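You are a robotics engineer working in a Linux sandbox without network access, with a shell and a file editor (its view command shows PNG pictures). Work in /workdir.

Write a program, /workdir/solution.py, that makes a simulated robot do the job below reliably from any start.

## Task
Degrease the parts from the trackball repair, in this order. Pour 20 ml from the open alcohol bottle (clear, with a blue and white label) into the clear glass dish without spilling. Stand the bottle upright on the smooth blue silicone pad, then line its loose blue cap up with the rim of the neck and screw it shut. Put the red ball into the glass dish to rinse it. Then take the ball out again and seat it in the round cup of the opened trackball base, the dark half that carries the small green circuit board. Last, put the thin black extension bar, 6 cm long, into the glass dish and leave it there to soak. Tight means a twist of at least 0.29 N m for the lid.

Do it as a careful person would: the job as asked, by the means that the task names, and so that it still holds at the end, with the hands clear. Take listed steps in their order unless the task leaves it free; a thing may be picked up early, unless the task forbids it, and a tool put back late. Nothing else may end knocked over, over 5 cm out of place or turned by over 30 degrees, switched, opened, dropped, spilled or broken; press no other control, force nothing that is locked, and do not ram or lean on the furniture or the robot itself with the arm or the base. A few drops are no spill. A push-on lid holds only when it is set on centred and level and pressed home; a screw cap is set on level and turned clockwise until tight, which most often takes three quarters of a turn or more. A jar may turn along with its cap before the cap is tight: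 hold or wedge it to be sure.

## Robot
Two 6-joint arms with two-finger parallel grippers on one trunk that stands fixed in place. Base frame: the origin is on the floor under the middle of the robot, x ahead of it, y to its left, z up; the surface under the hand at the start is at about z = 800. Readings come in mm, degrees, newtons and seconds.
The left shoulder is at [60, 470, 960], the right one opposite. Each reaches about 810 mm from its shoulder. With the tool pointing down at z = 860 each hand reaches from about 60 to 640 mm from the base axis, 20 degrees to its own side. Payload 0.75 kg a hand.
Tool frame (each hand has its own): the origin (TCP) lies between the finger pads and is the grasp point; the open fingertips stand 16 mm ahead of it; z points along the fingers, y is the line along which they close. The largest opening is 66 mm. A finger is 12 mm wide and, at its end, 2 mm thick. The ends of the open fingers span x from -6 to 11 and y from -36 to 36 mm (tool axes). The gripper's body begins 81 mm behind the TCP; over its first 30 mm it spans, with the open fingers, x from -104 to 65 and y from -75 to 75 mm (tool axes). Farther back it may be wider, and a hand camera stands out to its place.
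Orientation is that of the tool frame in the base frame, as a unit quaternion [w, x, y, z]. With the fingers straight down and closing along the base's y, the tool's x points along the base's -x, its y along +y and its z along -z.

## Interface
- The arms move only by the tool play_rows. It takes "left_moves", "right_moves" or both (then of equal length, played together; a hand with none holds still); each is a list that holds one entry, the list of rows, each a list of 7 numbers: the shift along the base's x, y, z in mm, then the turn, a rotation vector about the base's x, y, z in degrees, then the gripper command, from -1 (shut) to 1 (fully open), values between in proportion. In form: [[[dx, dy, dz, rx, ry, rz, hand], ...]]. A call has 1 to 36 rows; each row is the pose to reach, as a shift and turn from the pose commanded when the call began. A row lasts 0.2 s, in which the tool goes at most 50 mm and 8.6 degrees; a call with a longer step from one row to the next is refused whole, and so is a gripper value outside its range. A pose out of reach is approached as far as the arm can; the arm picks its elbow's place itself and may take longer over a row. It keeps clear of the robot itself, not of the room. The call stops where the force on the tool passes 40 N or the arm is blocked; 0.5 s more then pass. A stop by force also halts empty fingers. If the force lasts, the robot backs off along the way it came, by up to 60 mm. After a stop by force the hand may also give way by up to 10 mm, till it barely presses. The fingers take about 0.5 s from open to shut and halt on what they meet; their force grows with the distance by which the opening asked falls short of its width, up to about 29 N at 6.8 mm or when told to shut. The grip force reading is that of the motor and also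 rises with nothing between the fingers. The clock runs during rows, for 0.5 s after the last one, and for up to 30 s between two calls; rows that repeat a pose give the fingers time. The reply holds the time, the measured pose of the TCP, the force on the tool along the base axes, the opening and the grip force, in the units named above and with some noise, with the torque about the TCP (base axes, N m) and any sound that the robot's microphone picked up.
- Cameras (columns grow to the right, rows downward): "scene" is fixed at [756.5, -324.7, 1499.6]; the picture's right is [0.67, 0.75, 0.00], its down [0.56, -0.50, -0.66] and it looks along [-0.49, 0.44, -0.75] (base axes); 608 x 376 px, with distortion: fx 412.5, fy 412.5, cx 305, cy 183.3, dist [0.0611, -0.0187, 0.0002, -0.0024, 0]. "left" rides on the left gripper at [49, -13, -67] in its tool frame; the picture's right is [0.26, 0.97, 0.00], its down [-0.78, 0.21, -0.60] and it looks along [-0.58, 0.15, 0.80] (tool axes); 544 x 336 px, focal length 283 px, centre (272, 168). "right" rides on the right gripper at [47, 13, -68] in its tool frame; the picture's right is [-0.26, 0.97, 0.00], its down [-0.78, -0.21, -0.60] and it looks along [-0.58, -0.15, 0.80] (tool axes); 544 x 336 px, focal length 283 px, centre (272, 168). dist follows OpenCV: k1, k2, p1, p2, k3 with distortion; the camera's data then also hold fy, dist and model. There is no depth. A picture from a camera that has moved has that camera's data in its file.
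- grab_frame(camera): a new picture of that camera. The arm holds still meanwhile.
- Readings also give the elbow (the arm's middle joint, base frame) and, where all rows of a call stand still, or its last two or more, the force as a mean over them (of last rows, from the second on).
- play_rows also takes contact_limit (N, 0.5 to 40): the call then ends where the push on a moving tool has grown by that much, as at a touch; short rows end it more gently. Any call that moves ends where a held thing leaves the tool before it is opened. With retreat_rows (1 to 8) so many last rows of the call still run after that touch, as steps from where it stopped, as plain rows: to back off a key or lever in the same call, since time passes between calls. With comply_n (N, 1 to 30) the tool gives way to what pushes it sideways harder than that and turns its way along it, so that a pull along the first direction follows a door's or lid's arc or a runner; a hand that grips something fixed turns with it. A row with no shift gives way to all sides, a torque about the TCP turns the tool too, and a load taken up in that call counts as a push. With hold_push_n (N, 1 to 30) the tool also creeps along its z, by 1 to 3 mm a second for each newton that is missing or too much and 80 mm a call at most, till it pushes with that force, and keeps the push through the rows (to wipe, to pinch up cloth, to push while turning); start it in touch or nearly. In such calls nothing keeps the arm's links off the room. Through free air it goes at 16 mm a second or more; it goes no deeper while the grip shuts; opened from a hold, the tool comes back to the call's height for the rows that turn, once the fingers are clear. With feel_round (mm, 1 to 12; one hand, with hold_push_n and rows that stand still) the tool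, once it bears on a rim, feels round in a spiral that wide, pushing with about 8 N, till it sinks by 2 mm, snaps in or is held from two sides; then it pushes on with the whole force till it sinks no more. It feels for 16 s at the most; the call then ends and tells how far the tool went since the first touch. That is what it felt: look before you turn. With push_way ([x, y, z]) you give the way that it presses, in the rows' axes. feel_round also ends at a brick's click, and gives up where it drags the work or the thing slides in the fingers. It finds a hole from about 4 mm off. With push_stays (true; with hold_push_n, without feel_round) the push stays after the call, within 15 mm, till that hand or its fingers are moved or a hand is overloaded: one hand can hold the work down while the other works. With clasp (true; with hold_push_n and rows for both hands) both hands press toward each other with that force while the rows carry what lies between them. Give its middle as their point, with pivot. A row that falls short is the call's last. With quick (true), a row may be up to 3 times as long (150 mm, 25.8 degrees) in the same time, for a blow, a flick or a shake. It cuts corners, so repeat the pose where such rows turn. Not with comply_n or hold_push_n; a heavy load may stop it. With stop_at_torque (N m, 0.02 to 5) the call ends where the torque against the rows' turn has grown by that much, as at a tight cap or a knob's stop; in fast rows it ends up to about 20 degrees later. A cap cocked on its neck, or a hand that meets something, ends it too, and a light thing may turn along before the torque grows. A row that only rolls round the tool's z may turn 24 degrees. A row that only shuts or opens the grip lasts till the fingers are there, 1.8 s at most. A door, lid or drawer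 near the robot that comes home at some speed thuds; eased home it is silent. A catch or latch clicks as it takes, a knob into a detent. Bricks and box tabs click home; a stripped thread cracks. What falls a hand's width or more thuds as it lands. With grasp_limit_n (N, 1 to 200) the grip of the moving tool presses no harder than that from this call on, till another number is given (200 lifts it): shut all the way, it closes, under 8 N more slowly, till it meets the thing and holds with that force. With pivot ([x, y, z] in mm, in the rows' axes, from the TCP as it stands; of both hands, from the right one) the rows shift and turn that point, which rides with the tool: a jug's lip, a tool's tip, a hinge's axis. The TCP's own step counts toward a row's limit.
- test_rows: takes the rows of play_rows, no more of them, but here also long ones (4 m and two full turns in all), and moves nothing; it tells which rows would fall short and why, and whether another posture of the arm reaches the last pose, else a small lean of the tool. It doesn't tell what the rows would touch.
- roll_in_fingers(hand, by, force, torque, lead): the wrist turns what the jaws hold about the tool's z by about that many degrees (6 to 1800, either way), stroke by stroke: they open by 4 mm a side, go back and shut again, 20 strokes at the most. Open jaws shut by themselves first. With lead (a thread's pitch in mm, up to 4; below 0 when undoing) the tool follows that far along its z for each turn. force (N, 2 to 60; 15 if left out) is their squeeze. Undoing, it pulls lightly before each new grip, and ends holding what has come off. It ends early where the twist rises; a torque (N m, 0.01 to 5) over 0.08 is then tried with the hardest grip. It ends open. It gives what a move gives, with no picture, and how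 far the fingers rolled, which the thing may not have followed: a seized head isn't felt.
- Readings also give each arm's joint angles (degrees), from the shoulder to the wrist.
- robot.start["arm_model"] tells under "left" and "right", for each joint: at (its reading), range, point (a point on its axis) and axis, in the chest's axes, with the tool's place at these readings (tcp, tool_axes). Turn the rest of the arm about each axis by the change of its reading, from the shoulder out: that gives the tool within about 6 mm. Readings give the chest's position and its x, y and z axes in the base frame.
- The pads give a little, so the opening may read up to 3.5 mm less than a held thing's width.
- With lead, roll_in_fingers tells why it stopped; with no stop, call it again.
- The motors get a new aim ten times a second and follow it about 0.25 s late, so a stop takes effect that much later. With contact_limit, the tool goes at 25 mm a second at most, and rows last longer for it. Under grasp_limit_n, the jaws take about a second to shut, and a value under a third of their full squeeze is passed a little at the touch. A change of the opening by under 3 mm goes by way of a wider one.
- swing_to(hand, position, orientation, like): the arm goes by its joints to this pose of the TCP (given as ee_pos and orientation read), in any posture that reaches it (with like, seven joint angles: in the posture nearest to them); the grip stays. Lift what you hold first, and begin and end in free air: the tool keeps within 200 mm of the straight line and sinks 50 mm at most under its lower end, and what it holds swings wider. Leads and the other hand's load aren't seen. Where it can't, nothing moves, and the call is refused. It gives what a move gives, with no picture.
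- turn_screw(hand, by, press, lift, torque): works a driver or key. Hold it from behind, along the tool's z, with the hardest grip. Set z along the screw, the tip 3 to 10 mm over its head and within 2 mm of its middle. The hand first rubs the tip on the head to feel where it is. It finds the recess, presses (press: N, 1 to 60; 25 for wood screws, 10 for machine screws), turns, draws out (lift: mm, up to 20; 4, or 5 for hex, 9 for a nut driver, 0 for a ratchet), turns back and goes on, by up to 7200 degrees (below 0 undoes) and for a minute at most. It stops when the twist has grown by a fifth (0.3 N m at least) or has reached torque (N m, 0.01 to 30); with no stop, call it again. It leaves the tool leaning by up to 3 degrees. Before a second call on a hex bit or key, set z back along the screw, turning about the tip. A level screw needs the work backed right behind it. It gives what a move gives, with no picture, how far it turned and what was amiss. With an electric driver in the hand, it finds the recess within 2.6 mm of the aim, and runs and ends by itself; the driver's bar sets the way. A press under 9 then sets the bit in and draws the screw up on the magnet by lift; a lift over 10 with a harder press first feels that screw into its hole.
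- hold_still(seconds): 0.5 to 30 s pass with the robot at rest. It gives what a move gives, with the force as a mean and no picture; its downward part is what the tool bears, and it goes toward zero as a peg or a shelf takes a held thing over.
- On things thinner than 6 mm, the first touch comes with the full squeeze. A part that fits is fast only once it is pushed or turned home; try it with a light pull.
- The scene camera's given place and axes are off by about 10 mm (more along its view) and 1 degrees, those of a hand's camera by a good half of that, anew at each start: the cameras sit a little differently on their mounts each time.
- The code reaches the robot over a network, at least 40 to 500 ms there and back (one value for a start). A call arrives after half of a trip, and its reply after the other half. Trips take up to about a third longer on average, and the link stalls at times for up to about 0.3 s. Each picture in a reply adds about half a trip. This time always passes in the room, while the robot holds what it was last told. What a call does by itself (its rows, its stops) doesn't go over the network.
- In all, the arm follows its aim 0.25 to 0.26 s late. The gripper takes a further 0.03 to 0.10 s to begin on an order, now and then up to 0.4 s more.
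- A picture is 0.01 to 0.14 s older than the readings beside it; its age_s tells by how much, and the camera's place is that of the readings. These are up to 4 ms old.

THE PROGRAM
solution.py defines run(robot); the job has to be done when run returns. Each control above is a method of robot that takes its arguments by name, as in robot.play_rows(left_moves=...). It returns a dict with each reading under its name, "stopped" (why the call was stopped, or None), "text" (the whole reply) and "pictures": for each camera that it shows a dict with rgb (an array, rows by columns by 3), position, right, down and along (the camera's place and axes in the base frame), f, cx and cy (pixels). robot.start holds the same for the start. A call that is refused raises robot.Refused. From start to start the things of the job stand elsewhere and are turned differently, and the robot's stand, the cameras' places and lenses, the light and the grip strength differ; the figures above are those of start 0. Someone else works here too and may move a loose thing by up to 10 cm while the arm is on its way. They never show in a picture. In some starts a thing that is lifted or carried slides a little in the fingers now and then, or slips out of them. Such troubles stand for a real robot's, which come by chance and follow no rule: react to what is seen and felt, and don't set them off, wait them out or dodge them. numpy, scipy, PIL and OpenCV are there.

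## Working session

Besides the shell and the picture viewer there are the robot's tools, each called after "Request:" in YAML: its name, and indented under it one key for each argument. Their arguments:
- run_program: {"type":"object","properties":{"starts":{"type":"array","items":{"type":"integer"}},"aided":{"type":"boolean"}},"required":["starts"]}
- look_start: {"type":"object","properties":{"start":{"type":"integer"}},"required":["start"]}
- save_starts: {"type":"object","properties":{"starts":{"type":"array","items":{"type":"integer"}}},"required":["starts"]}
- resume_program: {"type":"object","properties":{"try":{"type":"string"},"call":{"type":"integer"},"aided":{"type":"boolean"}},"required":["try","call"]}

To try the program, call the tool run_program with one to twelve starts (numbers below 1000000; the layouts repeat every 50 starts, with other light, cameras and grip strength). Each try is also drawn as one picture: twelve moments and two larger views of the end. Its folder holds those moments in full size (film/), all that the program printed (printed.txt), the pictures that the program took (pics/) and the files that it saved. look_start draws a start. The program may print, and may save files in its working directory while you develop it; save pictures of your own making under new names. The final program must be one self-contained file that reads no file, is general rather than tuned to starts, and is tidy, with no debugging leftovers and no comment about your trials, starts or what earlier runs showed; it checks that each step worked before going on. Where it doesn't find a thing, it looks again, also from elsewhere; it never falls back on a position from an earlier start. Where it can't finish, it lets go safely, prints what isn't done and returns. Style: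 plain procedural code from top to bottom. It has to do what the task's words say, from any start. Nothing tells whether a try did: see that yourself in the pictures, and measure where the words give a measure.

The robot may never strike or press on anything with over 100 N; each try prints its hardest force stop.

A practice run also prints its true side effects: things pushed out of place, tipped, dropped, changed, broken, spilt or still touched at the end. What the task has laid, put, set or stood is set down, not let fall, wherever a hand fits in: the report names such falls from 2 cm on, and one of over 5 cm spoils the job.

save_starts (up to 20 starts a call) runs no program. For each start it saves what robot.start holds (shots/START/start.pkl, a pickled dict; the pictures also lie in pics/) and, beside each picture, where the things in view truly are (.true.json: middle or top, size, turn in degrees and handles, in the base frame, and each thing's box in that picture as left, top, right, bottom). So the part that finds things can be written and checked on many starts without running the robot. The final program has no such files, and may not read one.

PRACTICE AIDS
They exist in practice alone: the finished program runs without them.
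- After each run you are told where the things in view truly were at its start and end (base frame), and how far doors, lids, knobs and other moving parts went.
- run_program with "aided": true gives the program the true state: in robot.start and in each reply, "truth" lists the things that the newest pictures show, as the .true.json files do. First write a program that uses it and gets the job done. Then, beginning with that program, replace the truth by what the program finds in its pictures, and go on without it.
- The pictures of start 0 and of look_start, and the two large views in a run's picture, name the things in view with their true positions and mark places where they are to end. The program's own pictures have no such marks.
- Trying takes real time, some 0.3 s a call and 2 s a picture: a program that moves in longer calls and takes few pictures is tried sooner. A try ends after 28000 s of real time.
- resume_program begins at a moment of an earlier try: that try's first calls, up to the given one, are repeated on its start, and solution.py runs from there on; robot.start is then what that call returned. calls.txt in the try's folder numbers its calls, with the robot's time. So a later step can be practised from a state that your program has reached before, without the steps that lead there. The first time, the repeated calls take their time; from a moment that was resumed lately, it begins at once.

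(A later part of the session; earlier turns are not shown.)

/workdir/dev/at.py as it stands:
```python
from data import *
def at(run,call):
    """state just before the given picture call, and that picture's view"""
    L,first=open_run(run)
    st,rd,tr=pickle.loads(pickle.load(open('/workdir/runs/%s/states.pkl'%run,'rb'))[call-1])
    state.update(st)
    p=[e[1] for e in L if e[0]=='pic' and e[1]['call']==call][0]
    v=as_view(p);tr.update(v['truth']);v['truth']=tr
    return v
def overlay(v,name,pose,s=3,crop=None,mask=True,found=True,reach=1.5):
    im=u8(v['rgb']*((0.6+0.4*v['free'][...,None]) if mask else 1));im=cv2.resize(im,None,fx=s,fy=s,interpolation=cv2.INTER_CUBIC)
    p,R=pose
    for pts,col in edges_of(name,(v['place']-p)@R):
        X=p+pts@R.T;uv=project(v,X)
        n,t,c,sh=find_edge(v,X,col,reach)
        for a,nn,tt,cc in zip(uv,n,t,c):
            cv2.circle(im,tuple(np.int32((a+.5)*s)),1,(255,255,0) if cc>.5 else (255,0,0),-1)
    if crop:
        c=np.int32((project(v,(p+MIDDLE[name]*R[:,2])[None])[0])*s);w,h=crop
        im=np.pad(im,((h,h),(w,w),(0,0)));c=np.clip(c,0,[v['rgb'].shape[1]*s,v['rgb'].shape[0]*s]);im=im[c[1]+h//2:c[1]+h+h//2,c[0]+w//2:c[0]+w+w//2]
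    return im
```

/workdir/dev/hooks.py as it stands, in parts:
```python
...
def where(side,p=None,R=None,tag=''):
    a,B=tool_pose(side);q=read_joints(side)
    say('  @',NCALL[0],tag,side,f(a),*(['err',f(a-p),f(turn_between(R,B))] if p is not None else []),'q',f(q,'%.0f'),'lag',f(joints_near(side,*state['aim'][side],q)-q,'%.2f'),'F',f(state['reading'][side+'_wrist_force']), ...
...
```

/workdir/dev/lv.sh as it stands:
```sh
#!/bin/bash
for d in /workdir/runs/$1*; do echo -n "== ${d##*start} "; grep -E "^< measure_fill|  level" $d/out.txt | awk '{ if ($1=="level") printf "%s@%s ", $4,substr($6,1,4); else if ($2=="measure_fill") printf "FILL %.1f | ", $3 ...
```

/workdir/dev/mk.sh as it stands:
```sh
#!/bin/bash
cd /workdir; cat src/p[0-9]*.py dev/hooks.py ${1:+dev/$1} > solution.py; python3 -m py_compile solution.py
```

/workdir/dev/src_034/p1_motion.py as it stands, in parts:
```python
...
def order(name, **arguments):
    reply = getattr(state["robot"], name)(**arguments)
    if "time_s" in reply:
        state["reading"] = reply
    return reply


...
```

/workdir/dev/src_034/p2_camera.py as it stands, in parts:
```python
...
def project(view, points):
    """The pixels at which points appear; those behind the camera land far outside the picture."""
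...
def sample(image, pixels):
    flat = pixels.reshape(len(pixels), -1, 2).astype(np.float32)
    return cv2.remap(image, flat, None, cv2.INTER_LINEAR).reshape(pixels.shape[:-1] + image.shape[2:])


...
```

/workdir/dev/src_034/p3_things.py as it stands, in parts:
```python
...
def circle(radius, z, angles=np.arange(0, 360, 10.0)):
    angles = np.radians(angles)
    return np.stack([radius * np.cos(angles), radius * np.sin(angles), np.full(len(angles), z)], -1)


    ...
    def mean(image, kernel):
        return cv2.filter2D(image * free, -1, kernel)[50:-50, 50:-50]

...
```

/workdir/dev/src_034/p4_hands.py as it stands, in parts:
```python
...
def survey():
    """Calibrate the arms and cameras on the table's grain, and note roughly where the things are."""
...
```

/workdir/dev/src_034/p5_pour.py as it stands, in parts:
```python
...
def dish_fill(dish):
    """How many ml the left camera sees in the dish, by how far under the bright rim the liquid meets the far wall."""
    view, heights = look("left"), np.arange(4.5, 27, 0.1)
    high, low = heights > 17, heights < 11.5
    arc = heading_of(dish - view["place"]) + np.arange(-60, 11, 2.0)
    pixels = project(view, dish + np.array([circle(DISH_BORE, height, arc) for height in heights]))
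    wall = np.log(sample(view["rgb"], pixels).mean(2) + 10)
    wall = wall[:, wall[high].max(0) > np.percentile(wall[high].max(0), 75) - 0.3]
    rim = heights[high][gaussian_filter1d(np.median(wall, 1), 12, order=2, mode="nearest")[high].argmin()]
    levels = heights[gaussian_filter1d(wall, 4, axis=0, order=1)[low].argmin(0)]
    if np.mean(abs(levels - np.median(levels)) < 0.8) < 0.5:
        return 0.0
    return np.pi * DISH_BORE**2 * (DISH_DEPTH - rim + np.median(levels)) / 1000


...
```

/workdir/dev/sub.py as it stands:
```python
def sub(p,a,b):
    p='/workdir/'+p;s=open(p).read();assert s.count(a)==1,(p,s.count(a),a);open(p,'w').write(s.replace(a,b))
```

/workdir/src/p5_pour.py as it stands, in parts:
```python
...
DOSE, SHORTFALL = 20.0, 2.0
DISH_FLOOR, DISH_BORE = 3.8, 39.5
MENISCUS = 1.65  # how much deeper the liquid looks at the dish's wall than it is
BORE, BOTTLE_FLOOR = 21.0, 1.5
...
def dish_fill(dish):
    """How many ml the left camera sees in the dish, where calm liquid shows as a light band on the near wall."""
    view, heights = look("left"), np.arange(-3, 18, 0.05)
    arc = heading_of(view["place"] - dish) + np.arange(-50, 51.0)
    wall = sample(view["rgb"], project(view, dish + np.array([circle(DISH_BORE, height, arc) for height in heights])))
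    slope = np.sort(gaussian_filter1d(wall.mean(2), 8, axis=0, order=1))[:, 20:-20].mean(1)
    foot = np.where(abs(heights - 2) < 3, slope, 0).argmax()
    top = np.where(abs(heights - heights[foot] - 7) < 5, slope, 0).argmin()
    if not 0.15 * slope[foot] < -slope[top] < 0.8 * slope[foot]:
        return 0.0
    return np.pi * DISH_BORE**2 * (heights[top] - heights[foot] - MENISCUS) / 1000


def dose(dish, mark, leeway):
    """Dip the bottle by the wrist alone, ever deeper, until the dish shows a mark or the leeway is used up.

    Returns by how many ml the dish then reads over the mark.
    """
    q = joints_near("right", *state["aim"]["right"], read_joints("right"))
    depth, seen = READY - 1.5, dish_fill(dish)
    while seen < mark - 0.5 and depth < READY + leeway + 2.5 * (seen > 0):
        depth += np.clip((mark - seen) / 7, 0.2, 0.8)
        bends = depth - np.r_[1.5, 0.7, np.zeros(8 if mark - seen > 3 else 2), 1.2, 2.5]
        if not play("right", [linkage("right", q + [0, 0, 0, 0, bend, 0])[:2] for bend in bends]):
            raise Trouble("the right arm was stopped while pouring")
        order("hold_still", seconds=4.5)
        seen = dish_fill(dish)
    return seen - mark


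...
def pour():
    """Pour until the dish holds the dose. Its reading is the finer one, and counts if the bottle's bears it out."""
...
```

```bash
cd /workdir; cat src/p6_cap.py src/p7_parts.py; dev/lv.sh 036; cat dev/dw2.py
```

```text
# ---------------------------------------------------------------- the cap

CAP_DEPTH = 12.0  # how far the cap's middle is held ahead of the grasp point
CAP_SEAT = BOTTLE_HEIGHT - 10  # where its rim rests on the thread
THREAD_PITCH = 3.0
TIGHT = 0.29


def take_cap():
    locate("cap", "left")
    point = grip_point("cap")
    turns = [facing(bearing("left", point) + swing, lean)
             for lean in (8, 15, 22, 30, 38) for swing in (0, 30, -30, 70, -70)]
    poses = [(point - CAP_DEPTH * axes[:, 2], axes) for axes in turns]
    _, (_, pose) = choose((("left", [approach(*pose), pose]) for pose in poses), GRIP_OPENING["cap"], ["cap"], 12)
    grasp("left", "cap", *pose)
    lift("left", 15)
    check_hold("left")


def steady_bottle():
    """Hold the standing bottle with nearly level fingers, which leaves room for the other hand above."""
    foot = place_of("bottle")
    turns = [facing(bearing("right", foot) + swing, 85) for swing in (25, 32, 18, 40, -25, -35, 50)]
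    poses = [(foot + 67 * UP + 3 * axes[:, 2], axes) for axes in turns]
    _, (_, pose) = choose((("right", [approach(*pose), pose]) for pose in poses), but=["bottle", "cap"])
    grasp("right", "bottle", *pose)


def cap_over_neck(height):
    """The left hand's pose that holds the cap level on the bottle's axis, its rim at a height over the foot."""
    foot, axes = held_pose("right")
    relative = state["held"]["left"]["pose"][1]
    tool_axes = about_z(bearing("left", foot) + 15 - heading_of(np.cross(relative[1], UP))) @ relative.T
    return holding_at("left", foot + (height + MIDDLE["cap"]) * axes[:, 2], tool_axes)


def line_up():
    """See in one picture where the cap sits in the fingers and where the neck is below it."""
    check_hold("left")
    view = look("left")
    fingers = robot_parts(view, ["left"])
    (rim, axes), _, _ = fit_pose(mask_view(view, fingers), "cap", held_pose("left"), [3, 3, 3, 1, 5, 0],
                                 tool_pose("left")[1])
    note_hold("left", (rim, axes))
    mask_view(view, fingers + [rim + CAP @ axes.T], 9)
    pose, support, _ = best_fit(view, "neck", (held_pose("right")[0], np.eye(3)), circle(5, 0)[::6],
                                [3, 3, 0, 0, 0, 0], np.eye(3), (4, 2, 1, 1))
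    if support < 0.25:
        raise Trouble("the neck cannot be seen under the cap")
    note_hold("right", pose)


def set_cap_on():
    """Line the held cap up with the rim of the neck and lower it, circling if it rests on the rim."""
    travel("left", *cap_over_neck(BOTTLE_HEIGHT + 24), speed=20)
    for _ in range(4):
        move("left", [cap_over_neck(BOTTLE_HEIGHT + 16)], 6)
        line_up()
        for height in (11, 7, 3):
            move("left", [cap_over_neck(BOTTLE_HEIGHT + height)], 3)
        for radius in (0, 1.7, 3):
            place, axes = cap_over_neck(BOTTLE_HEIGHT - 3.5)
            ring = circle(radius, 0, np.arange(0, 390 * bool(radius), 30))
            move("left", [(place + step, axes) for step in ring] + [cap_over_neck(BOTTLE_HEIGHT - 6)], 3, free=False)
            if (held_pose("left")[0] - held_pose("right")[0])[2] < BOTTLE_HEIGHT - 3 and grips("left", "cap"):
                move("left", [cap_over_neck(CAP_SEAT - 1.5)], 3, free=False)
            if (held_pose("left")[0] - held_pose("right")[0])[2] < BOTTLE_HEIGHT - 5.5:
                release("left")
                state["turned"] = 0
                return
        move("left", [cap_over_neck(BOTTLE_HEIGHT + 24)], 8)
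    raise Trouble("the cap does not go onto the neck")


def twist():
    return state["reading"]["left_wrist_torque"][2]


def screw_stroke(middle):
    """Take a fresh grip on the cap and turn it clockwise as far as the wrist goes. True once it is tight."""
    def hand(angle, press=0.0):
        sunk = THREAD_PITCH * min(state.setdefault("turned", 0), 300) / 360
        return middle + (CAP_DEPTH - sunk - press) * UP, facing(bearing("left", middle) + 148 - angle)

    move("left", [(hand(0)[0], about_z(angle) @ facing(bearing("left", middle))) for angle in
                  np.linspace(-read_joints("left")[5], 158, 8)], 10, 8)
    settle("left", *hand(-8), 1.0)
    move("left", [hand(0)])
    idle = twist()
    set_opening("left", 0)
    if not grips("left", "cap"):
        raise Trouble("the cap is not on the neck")
    angle, firm = 0, 0
    while angle < 305 and twist() - idle < 1.65 * TIGHT and firm < 4:
        step = 3 if twist() - idle > 0.3 * TIGHT else 10
        angle += step
        state["turned"] += step
        move("left", [hand(angle, 2.5)], 10, 8, free=False)
        firm = firm + 1 if twist() - idle > 1.2 * TIGHT else 0
    tight = twist() - idle > 1.2 * TIGHT
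    move("left", [hand(angle - 1)], free=False)
    set_opening("left", GRIP_OPENING["cap"])
    return tight


def cap_on_bottle():
    """The cap's height over the bottle's foot and its tilt, if it is seen on the neck."""
    foot = locate("bottle")
    turns = [facing(bearing("right", foot) + swing, lean) for swing in (0, 20, -20) for lean in (25, 35)]
    side, (pose,) = choose(("right", [aiming("right", foot + 90 * UP, axes, 175)]) for axes in turns)
    park("left")
    travel(side, *pose)
    view = look(side)
    confirm(view, "bottle")
    foot = place_of("bottle")
    if np.median(tint(sample(view["rgb"], project(view, foot + circle(7, BOTTLE_HEIGHT - 1))), BLUE)) < 0.15:
        return None
    (rim, axes), _, _ = fit_pose(view, "cap", (foot + CAP_SEAT * UP, np.eye(3)), [0.5, 0.5, 3, 4, 4, 0])
    return rim[2] - foot[2], np.degrees(np.arccos(min(axes[2, 2], 1)))


def screw_cap():
    if cap_on_bottle() is None:
        take_cap()
        waiting = place_of("bottle") + 130 * unit(at_height(SHOULDER["left"] - place_of("bottle"), 0))
        travel("left", at_height(waiting, TRAVEL_HEIGHT), tool_pose("left")[1], speed=20)
    steady_bottle()
    if "left" in state["held"]:
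        set_cap_on()
    foot, axes = held_pose("right")
    middle = foot + (CAP_SEAT + MIDDLE["cap"]) * axes[:, 2]
    if apart(tool_pose("left")[0], middle) > 30:
        set_opening("left", GRIP_OPENING["cap"])
        travel("left", middle + 40 * UP, facing(bearing("left", middle)))
    if not any(screw_stroke(middle) for _ in range(3)):
        raise Trouble("the cap does not tighten")
    state["things"].pop("cap", None)
    park("left")
    release("right")
    draw_back("right")
    seat = cap_on_bottle()
    if seat is None or seat[0] > CAP_SEAT + 1.5 or seat[1] > 7:
        raise Trouble("the cap does not sit square on the neck")


# ---------------------------------------------------------------- the ball and the bar

BALL_DEPTH = 10.0  # how far the ball's middle is held ahead of the grasp point
MEETING = np.array([280, 0, TABLE + 75])  # where one hand passes the ball to the other


def tip_drop(axes, ahead):
    """How far the fingertips reach below a point that lies so far ahead of the grasp point."""
    return (16 - ahead) * -axes[2, 2] + 6 * abs(axes[2, 0])


def overlook(point, axes):
    """A point from which the hand's camera sees another point past the held ball."""
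    return point + 42 * UP - 88 * at_height(axes[:, 2], 0)


def ball_plans(side, point):
    for lean in (0, 10, 20, 28, 35, 41, 46, 50, 54):
        for swing in (0, 35, -35, 70, -70):
            axes = facing(bearing(side, point) + swing, lean)
            pose = point - BALL_DEPTH * axes[:, 2], axes
            yield side, [pose, (overlook(*pose), axes), (pose[0] + 30 * UP, axes)], lean


def handiest(name, *chores):
    """A plan for each chore, all for the hand that does them most easily; None if neither can do them all.

    A chore gives a hand's plans, each with its awkwardness as the third entry.
    """
    options = [[best_plan(chore(side), GRIP_OPENING[name], [name], 14) for chore in chores]
               for side in ("right", "left")]
    options = [option for option in options if all(room > 3 for _, room in option)]
    if not options:
        return None
    return [plan for plan, _ in max(options, key=lambda option: min(room - plan[2] / 4 for plan, room in option))]


def hand_over(giver):
    """Pass the ball to the other hand, whose fingers close across those of the first."""
    taker, way = OTHER[giver], -np.sign(SHOULDER[giver][1])
    carry(giver, MEETING, facing(90 * way, 65))
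    check_hold(giver)
    axes = facing(-90 * way, 65, 90 * way)
    ball = grip_point("ball", held_pose(giver)) - BALL_RADIUS * UP, np.eye(3)
    set_opening(taker, OPENING - 12)
    travel(taker, grip_point("ball", ball) - 75 * axes[:, 2], axes)
    for distance in (40, BALL_DEPTH):
        ball, support, _ = fit_pose(look(taker), "ball", ball, [3, 3, 3, 0, 0, 0])
        if support < LEAST_SUPPORT["ball"]:
            raise Trouble("the ball cannot be seen in the other hand")
        move(taker, [(grip_point("ball", ball) - distance * axes[:, 2], axes)], 6)
    settle(taker, grip_point("ball", ball) - BALL_DEPTH * axes[:, 2], axes, 2)
    set_opening(taker, 0)
    if not grips(taker, "ball"):
        raise Trouble("the fingers missed the ball")
    state["held"][taker] = state["held"].pop(giver)
    note_hold(taker, ball)
    set_opening(giver, OPENING - 12)
    place, axes = tool_pose(giver)
    move(giver, [(place - 65 * axes[:, 2], axes)], 8)
    park(giver)


def move_ball(goal, target):
    """Take the ball to a point over a target, with one hand if one reaches both."""
    chores = [partial(ball_plans, point=point) for point in (grip_point("ball"), goal + 10 * UP)]
    plans = handiest("ball", *chores) or [plan for chore in chores for plan in handiest("ball", chore) or []]
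    if len(plans) < 2:
        raise Trouble("the ball or the %s is out of reach" % target)
    (picker, (pick, *_), _), (side, ((_, axes), *_), _) = plans
    grasp(picker, "ball", *pick)
    lift(picker, 28)
    if picker != side:
        hand_over(picker)
    carry(side, overlook(goal, axes), axes)
    goal = goal + confirm(look(side), target)
    if target == "base":
        goal = goal + (tip_drop(axes, BALL_DEPTH) + 0.5) * UP
    move(side, [holding_at(side, goal + 28 * UP, axes)], 15)
    set_down(side, goal, axes)
    release(side)
    draw_back(side)
    locate(target, side)
    locate("ball", side)


def in_dish(name):
    place, axes = state["things"][name]
    return length((place + SOLIDS[name] @ axes.T - place_of("dish"))[:, :2]).max() < DISH_RADIUS + 3


def in_cup():
    return length(place_of("ball") - place_of("base") - CUP_FLOOR * UP) < 11


def rinse_ball():
    dish = locate("dish")
    locate("ball")
    if not in_dish("ball"):
        move_ball(dish + (DISH_FLOOR + BALL_RADIUS) * UP, "dish")
    if not in_dish("ball"):
        raise Trouble("the ball is not in the dish")


def seat_ball():
    base = locate("base")
    locate("ball")
    if not in_cup():
        move_ball(base + (CUP_FLOOR + BALL_RADIUS) * UP, "base")
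    if not in_cup():
        raise Trouble("the ball is not in the cup")


def bar_plans(side):
    """Grasps across the bar. The fingers may meet it a little askew, and then turn it as they close."""
    place, bar_axes = state["things"]["bar"]
    choices = [(lean + 0.7 * abs(skew) + 0.4 * abs(roll), lean, skew, roll)
               for lean in range(0, 46, 5) for skew in (0, 9, -9, 18, -18) for roll in (0, 12, -12, 24, -24)]
    for awkwardness, lean, skew, roll in sorted(choices):
        for end in (0, 180):
            axes = facing(heading_of(bar_axes[:, 0]) + end + skew + roll, lean, roll)
            pose = place + tip_drop(axes, 13) * UP - 13 * axes[:, 2], axes
            yield side, [pose, approach(*pose), (pose[0] + 45 * UP, axes)], awkwardness


def laying_plans(side, point):
    """Poses that lay the held bar level, or else with one end first, which stands the hand more upright."""
    relative = state["held"][side]["pose"][1]
    for pitch in (0, 7, 14, 21):
        for swing in (-30, 0, -50, 30, -70, 50, 70):
            axes = about_z(bearing(side, point) + swing - heading_of(np.cross(relative[1], UP))) @ relative.T
            axes = turn(pitch * unit(np.cross(UP, axes[:, 2]) + 1e-6)) @ axes
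            pose = holding_at(side, point + 0.5 * pitch * UP, axes)
            yield side, [pose, approach(*pose), (pose[0] + 40 * UP, axes)], point + 0.5 * pitch * UP


def move_bar(goal):
    plans = handiest("bar", bar_plans, partial(ball_plans, point=goal + 25 * UP))
    if plans is None:
        raise Trouble("no hand reaches both the bar and the dish")
    side, ((place, axes), *_), _ = plans[0]
    grasp(side, "bar", place - 1.5 * UP, axes)
    along = unit(np.cross(axes[:, 1], UP))
    bar_axes = np.c_[along, axes[:, 1], np.cross(along, axes[:, 1])]
    note_hold(side, (grip_point("bar", held_pose(side)) - BAR_RADIUS * bar_axes[:, 2], bar_axes))
    lift(side, 20)
    check_hold(side)
    _, ((_, axes), *_), goal = choose(laying_plans(side, goal), GRIP_OPENING["bar"], enough=7)
    carry(side, goal + 35 * UP, axes)
    set_down(side, goal + confirm(look(side), "dish"), axes)
    release(side)
    draw_back(side)
    locate("dish", side)
    locate("bar", side)


def soak_bar():
    dish = locate("dish")
    locate("bar")
    if not in_dish("bar"):
        move_bar(dish + (DISH_FLOOR + BAR_RADIUS) * UP)
    if not in_dish("bar"):
        raise Trouble("the bar is not in the dish")


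# ---------------------------------------------------------------- the job

def put_back(side):
    """Set down what a hand holds where it was taken from."""
    held = state["held"][side]
    name, (point, axes) = held["name"], held["from"]
    held["going back"] = True
    shift = grip_point(name, held_pose(side)) - point
    if grips(side, name) and (shift[2] > 6 or length(shift) > 30):
        if name == "bottle":
            return stand_bottle(point - MIDDLE[name] * UP)
        carry(side, point + 30 * UP, axes)
        set_down(side, point, axes)
    release(side)
    draw_back(side)


def clear_hands():
    """Let go of everything safely and park both arms."""
    for side in SIDES:
        if side not in state["held"]:
            set_opening(side, max(state["opening"][side], gap(side) + 15))
    park("left")
    for side in ("right", "left"):
        if side in state["held"]:
            put_back(side)
        park(side)
        set_opening(side, OPENING)


def attempt(step, tries):
    """Try a step until it works. Returns None, or what went wrong the last time."""
    for _ in range(tries):
        try:
            return step()
        except (Trouble, ValueError, state["robot"].Refused) as trouble:
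            reason = str(trouble)
            print("Setback: %s." % reason)
            if step is not clear_hands and attempt(clear_hands, 3):
                break
    return reason


def run(robot):
    begin(robot)
    steps = [("look over the bench", survey),
             ("pour 20 ml into the glass dish", pour),
             ("stand the bottle on the pad", stand_on_pad),
             ("screw the cap shut", screw_cap),
             ("rinse the ball in the dish", rinse_ball),
             ("seat the ball in the trackball's cup", seat_ball),
             ("leave the bar in the dish", soak_bar),
             ("take the hands clear", clear_hands)]
    for number, (_, step) in enumerate(steps):
        reason = attempt(step, 5)
        if reason:
            print("Not done, because %s: %s." % (reason, "; ".join(what for what, _ in steps[number:])))
            return
    print("The job is done.")
== 135 FILL 78.6 | 0.0@64.9 0.0@77.9 0.0@77.6 7.6@78.7 8.8@78.9 8.8@79.2 8.6@79.6 10.0@79.9 10.3@80.1 10.8@80.5 10.8@60.1 FILL 65.8 | 11.0@64.3 10.8@79.9 8.8@80.1 13.0@80.5 15.7@81.6 21.8@82.1 21.8@59.8 FILL 55.8 | 21.8@64.7 21.1@84.7 27.9@84.4 31.1@85.3 33.3@86.0 37.3@86.8 37.3@87.0 37.5@87.1 37.7@87.4 38.2@59.9 FILL 36.7 | 
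== 139 FILL 78.3 | 0.0@65.8 0.0@78.1 0.0@77.8 0.0@78.7 0.0@79.4 12.5@80.3 12.3@60.4 FILL 65.8 | 12.0@65.3 12.0@80.3 12.0@80.1 12.5@80.8 16.2@81.2 11.5@81.7 14.0@82.4 22.3@83.0 22.1@60.4 FILL 55.6 | 22.3@65.1 19.6@84.5 27.9@84.7 28.4@85.2 31.1@85.8 34.1@86.5 35.3@87.2 36.0@87.4 36.0@87.4 36.8@87.9 37.7@88.1 37.5@60.2 FILL 38.4 | 
== 215 FILL 78.6 | 0.0@65.0 0.0@77.8 0.0@77.8 0.0@78.2 0.0@79.4 10.0@80.0 11.0@80.4 11.0@59.8 FILL 65.5 | 11.0@64.7 11.0@80.3 10.8@80.1 12.0@80.7 15.2@81.5 16.7@82.0 19.9@82.3 20.1@59.9 FILL 56.9 | 19.6@65.0 19.6@84.8 23.8@84.7 28.2@85.3 31.1@86.2 32.8@86.9 35.5@87.3 36.0@87.5 36.3@88.1 36.8@88.0 37.3@88.2 37.7@88.4 37.7@59.5 FILL 36.7 | 
== 222 FILL 78.8 | 0.0@64.9 0.0@77.6 0.0@77.3 9.1@78.4 9.3@78.7 10.0@78.9 10.0@79.3 3.9@79.5 16.4@80.1 16.2@60.3 FILL 61.4 | 16.2@64.8 16.4@80.2 17.2@79.8 17.2@80.0 17.4@80.6 17.6@80.7 18.1@81.2 18.4@81.6 19.4@81.7 19.9@82.0 20.6@60.2 FILL 57.2 | 20.3@64.1 17.6@84.3 27.7@84.2 34.3@85.1 37.0@85.4 36.5@85.7 37.5@86.1 38.5@86.0 38.0@60.3 FILL 36.7 | 
from at import *
O=pickle.load(open('/tmp/dw.pkl','rb'));H=np.arange(-5,18,.05)
def near(v,dish,gamma=2.2,R=41):
    a=heading_of(v['place']-dish)+np.arange(-50,51,1.)
    w=sample(np.float32(v['rgb'])**gamma,project(v,dish+np.array([circle(R,h,a) for h in H]))).mean(2)
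    m=np.sort(gaussian_filter1d(w,8,axis=0,order=1),1)[:,20:-20].mean(1)
    i=np.where(abs(H-2.5)<3,m,0).argmax();k=np.where(abs(H-H[i]-7)<5,m,0).argmin()
    return H[k]-H[i],H[i],-m[k]/m[i],(m[i-40:i+40]>m[i]/2).sum()*.05
if __name__=='__main__':
  for r,V,p,c,el,v in O:
    b,lo,ratio,wd=near(v,p);b1=near(v,p,1)[0]
    print(r[1:3]+r[-4:],v['call'],v['camera'][0],'V%.1f el%.0f d%.0f dz%.1f'%(V,el,length(v['place']-p),p[2]-c[2]),'b0 %.2f %.2f lo %.2f r%.2f w%.2f'%(b-V/5.281,b1-V/5.281,lo,ratio,wd))
```

```bash
cd /workdir/dev; cat sub.py; python3 - <<'E'
from sub import sub
p='src/p5_pour.py'
sub(p,"DISH_FLOOR, DISH_BORE = 3.8, 39.5","DISH_FLOOR, DISH_BORE = 3.8, 41.0")
sub(p,"MENISCUS = 1.65 ","MENISCUS = 1.5 ")
sub(p,'''    wall = sample(view["rgb"], project(view, dish + np.array([circle(DISH_BORE, height, arc) for height in heights])))
    slope = np.sort(gaussian_filter1d(wall.mean(2), 8, axis=0, order=1))[:, 20:-20].mean(1)
    foot = np.where(abs(heights - 2) < 3, slope, 0).argmax()
''','''    pixels = project(view, dish + np.array([circle(DISH_BORE, height, arc) for height in heights]))
    light = sample(view["rgb"]**2.2, pixels).mean(2)
    slope = np.sort(gaussian_filter1d(light, 8, axis=0, order=1))[:, 20:-20].mean(1)
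    foot = np.where(abs(heights - 2.5) < 3, slope, 0).argmax()
''')
sub(p,'''def dose(dish, mark, leeway):''','''def calm_fill(dish, least):
    """Read the dish once its ripples have died down. It holds at least so many ml."""
    seen = np.inf
    for seconds in (4, 1.5, 1.5, 2, 2):
        order("hold_still", seconds=seconds)
        before, seen = seen, dish_fill(dish)
        if abs(seen - before) < 0.6 and seen > least - 1:
            return (seen + before) / 2
    return max(seen, least)


def dose(dish, mark, leeway):''')
sub(p,'''np.r_[1.5, 0.7, np.zeros(8 if mark - seen > 3 else 2), 1.2, 2.5]''','''np.r_[3.8, 3, 2.2, 1.5, 1.5, 1.5, 0.7, np.zeros(8 if mark - seen > 3 else 2), 1.2, 2.8, 4.5]''')
sub(p,'''        order("hold_still", seconds=4.5)
        seen = dish_fill(dish)
''','''        seen = calm_fill(dish, seen)
''')
E
python3 dw2.py | awk '{print}' | head -70
cat > e13.py <<'E'

def exp(robot):
    survey();pour()
E
./mk.sh e13.py
```

```text
def sub(p,a,b):
    p='/workdir/'+p;s=open(p).read();assert s.count(a)==1,(p,s.count(a),a);open(p,'w').write(s.replace(a,b))
31t113 150 l V20.2 el15 d280 dz0.1 b0 0.12 0.17 lo 3.30 r0.05 w1.20
31t139 139 r V20.5 el55 d296 dz0.5 b0 0.82 1.12 lo 4.45 r0.57 w3.10
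33t119 162 l V20.0 el55 d187 dz-0.3 b0 1.27 1.47 lo 3.25 r0.57 w1.70
33t139 164 r V20.0 el55 d295 dz0.5 b0 1.02 1.27 lo 4.50 r0.52 w3.00
34t229 145 r V20.8 el57 d291 dz0.3 b0 1.21 1.26 lo 4.85 r0.58 w1.80
35t127 212 l V29.9 el38 d233 dz0.3 b0 1.68 1.93 lo 3.15 r0.45 w1.85
35t215 205 l V29.6 el37 d227 dz1.3 b0 1.24 1.29 lo 4.10 r0.44 w1.35
35t224 210 l V29.1 el36 d241 dz-0.6 b0 1.84 2.09 lo 3.30 r0.44 w2.00
36t135 127 l V12.7 el36 d232 dz-0.2 b0 1.39 1.44 lo 3.35 r0.45 w1.20
36t135 221 l V22.7 el36 d232 dz-0.0 b0 1.70 1.75 lo 3.65 r0.47 w1.20
36t135 324 l V41.8 el36 d232 dz0.2 b0 1.38 1.38 lo 3.60 r0.45 w1.25
36t139 116 l V12.5 el32 d268 dz0.8 b0 1.44 1.74 lo 3.70 r0.35 w2.35
36t139 149 r V12.5 el55 d294 dz0.6 b0 1.24 1.44 lo 4.45 r0.49 w2.75
36t139 220 l V22.7 el36 d242 dz0.1 b0 1.55 1.85 lo 3.15 r0.38 w2.05
36t139 258 r V22.7 el55 d296 dz0.4 b0 0.90 1.20 lo 4.45 r0.55 w3.20
36t139 338 l V39.9 el35 d241 dz0.1 b0 1.44 1.74 lo 3.15 r0.37 w2.05
36t215 120 l V13.0 el37 d228 dz0.9 b0 1.28 1.33 lo 3.85 r0.39 w1.30
36t215 213 l V21.6 el36 d229 dz-0.1 b0 1.56 1.66 lo 3.00 r0.39 w1.35
36t215 324 l V41.8 el36 d228 dz-0.2 b0 1.33 1.43 lo 3.10 r0.43 w1.35
36t222 132 l V17.5 el37 d243 dz-0.6 b0 1.39 1.49 lo 3.80 r0.45 w1.60
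36t222 234 l V21.6 el36 d240 dz-0.4 b0 1.46 1.61 lo 3.80 r0.43 w1.55
36t222 333 l V42.1 el36 d241 dz-0.6 b0 1.17 1.27 lo 3.85 r0.43 w1.55
```

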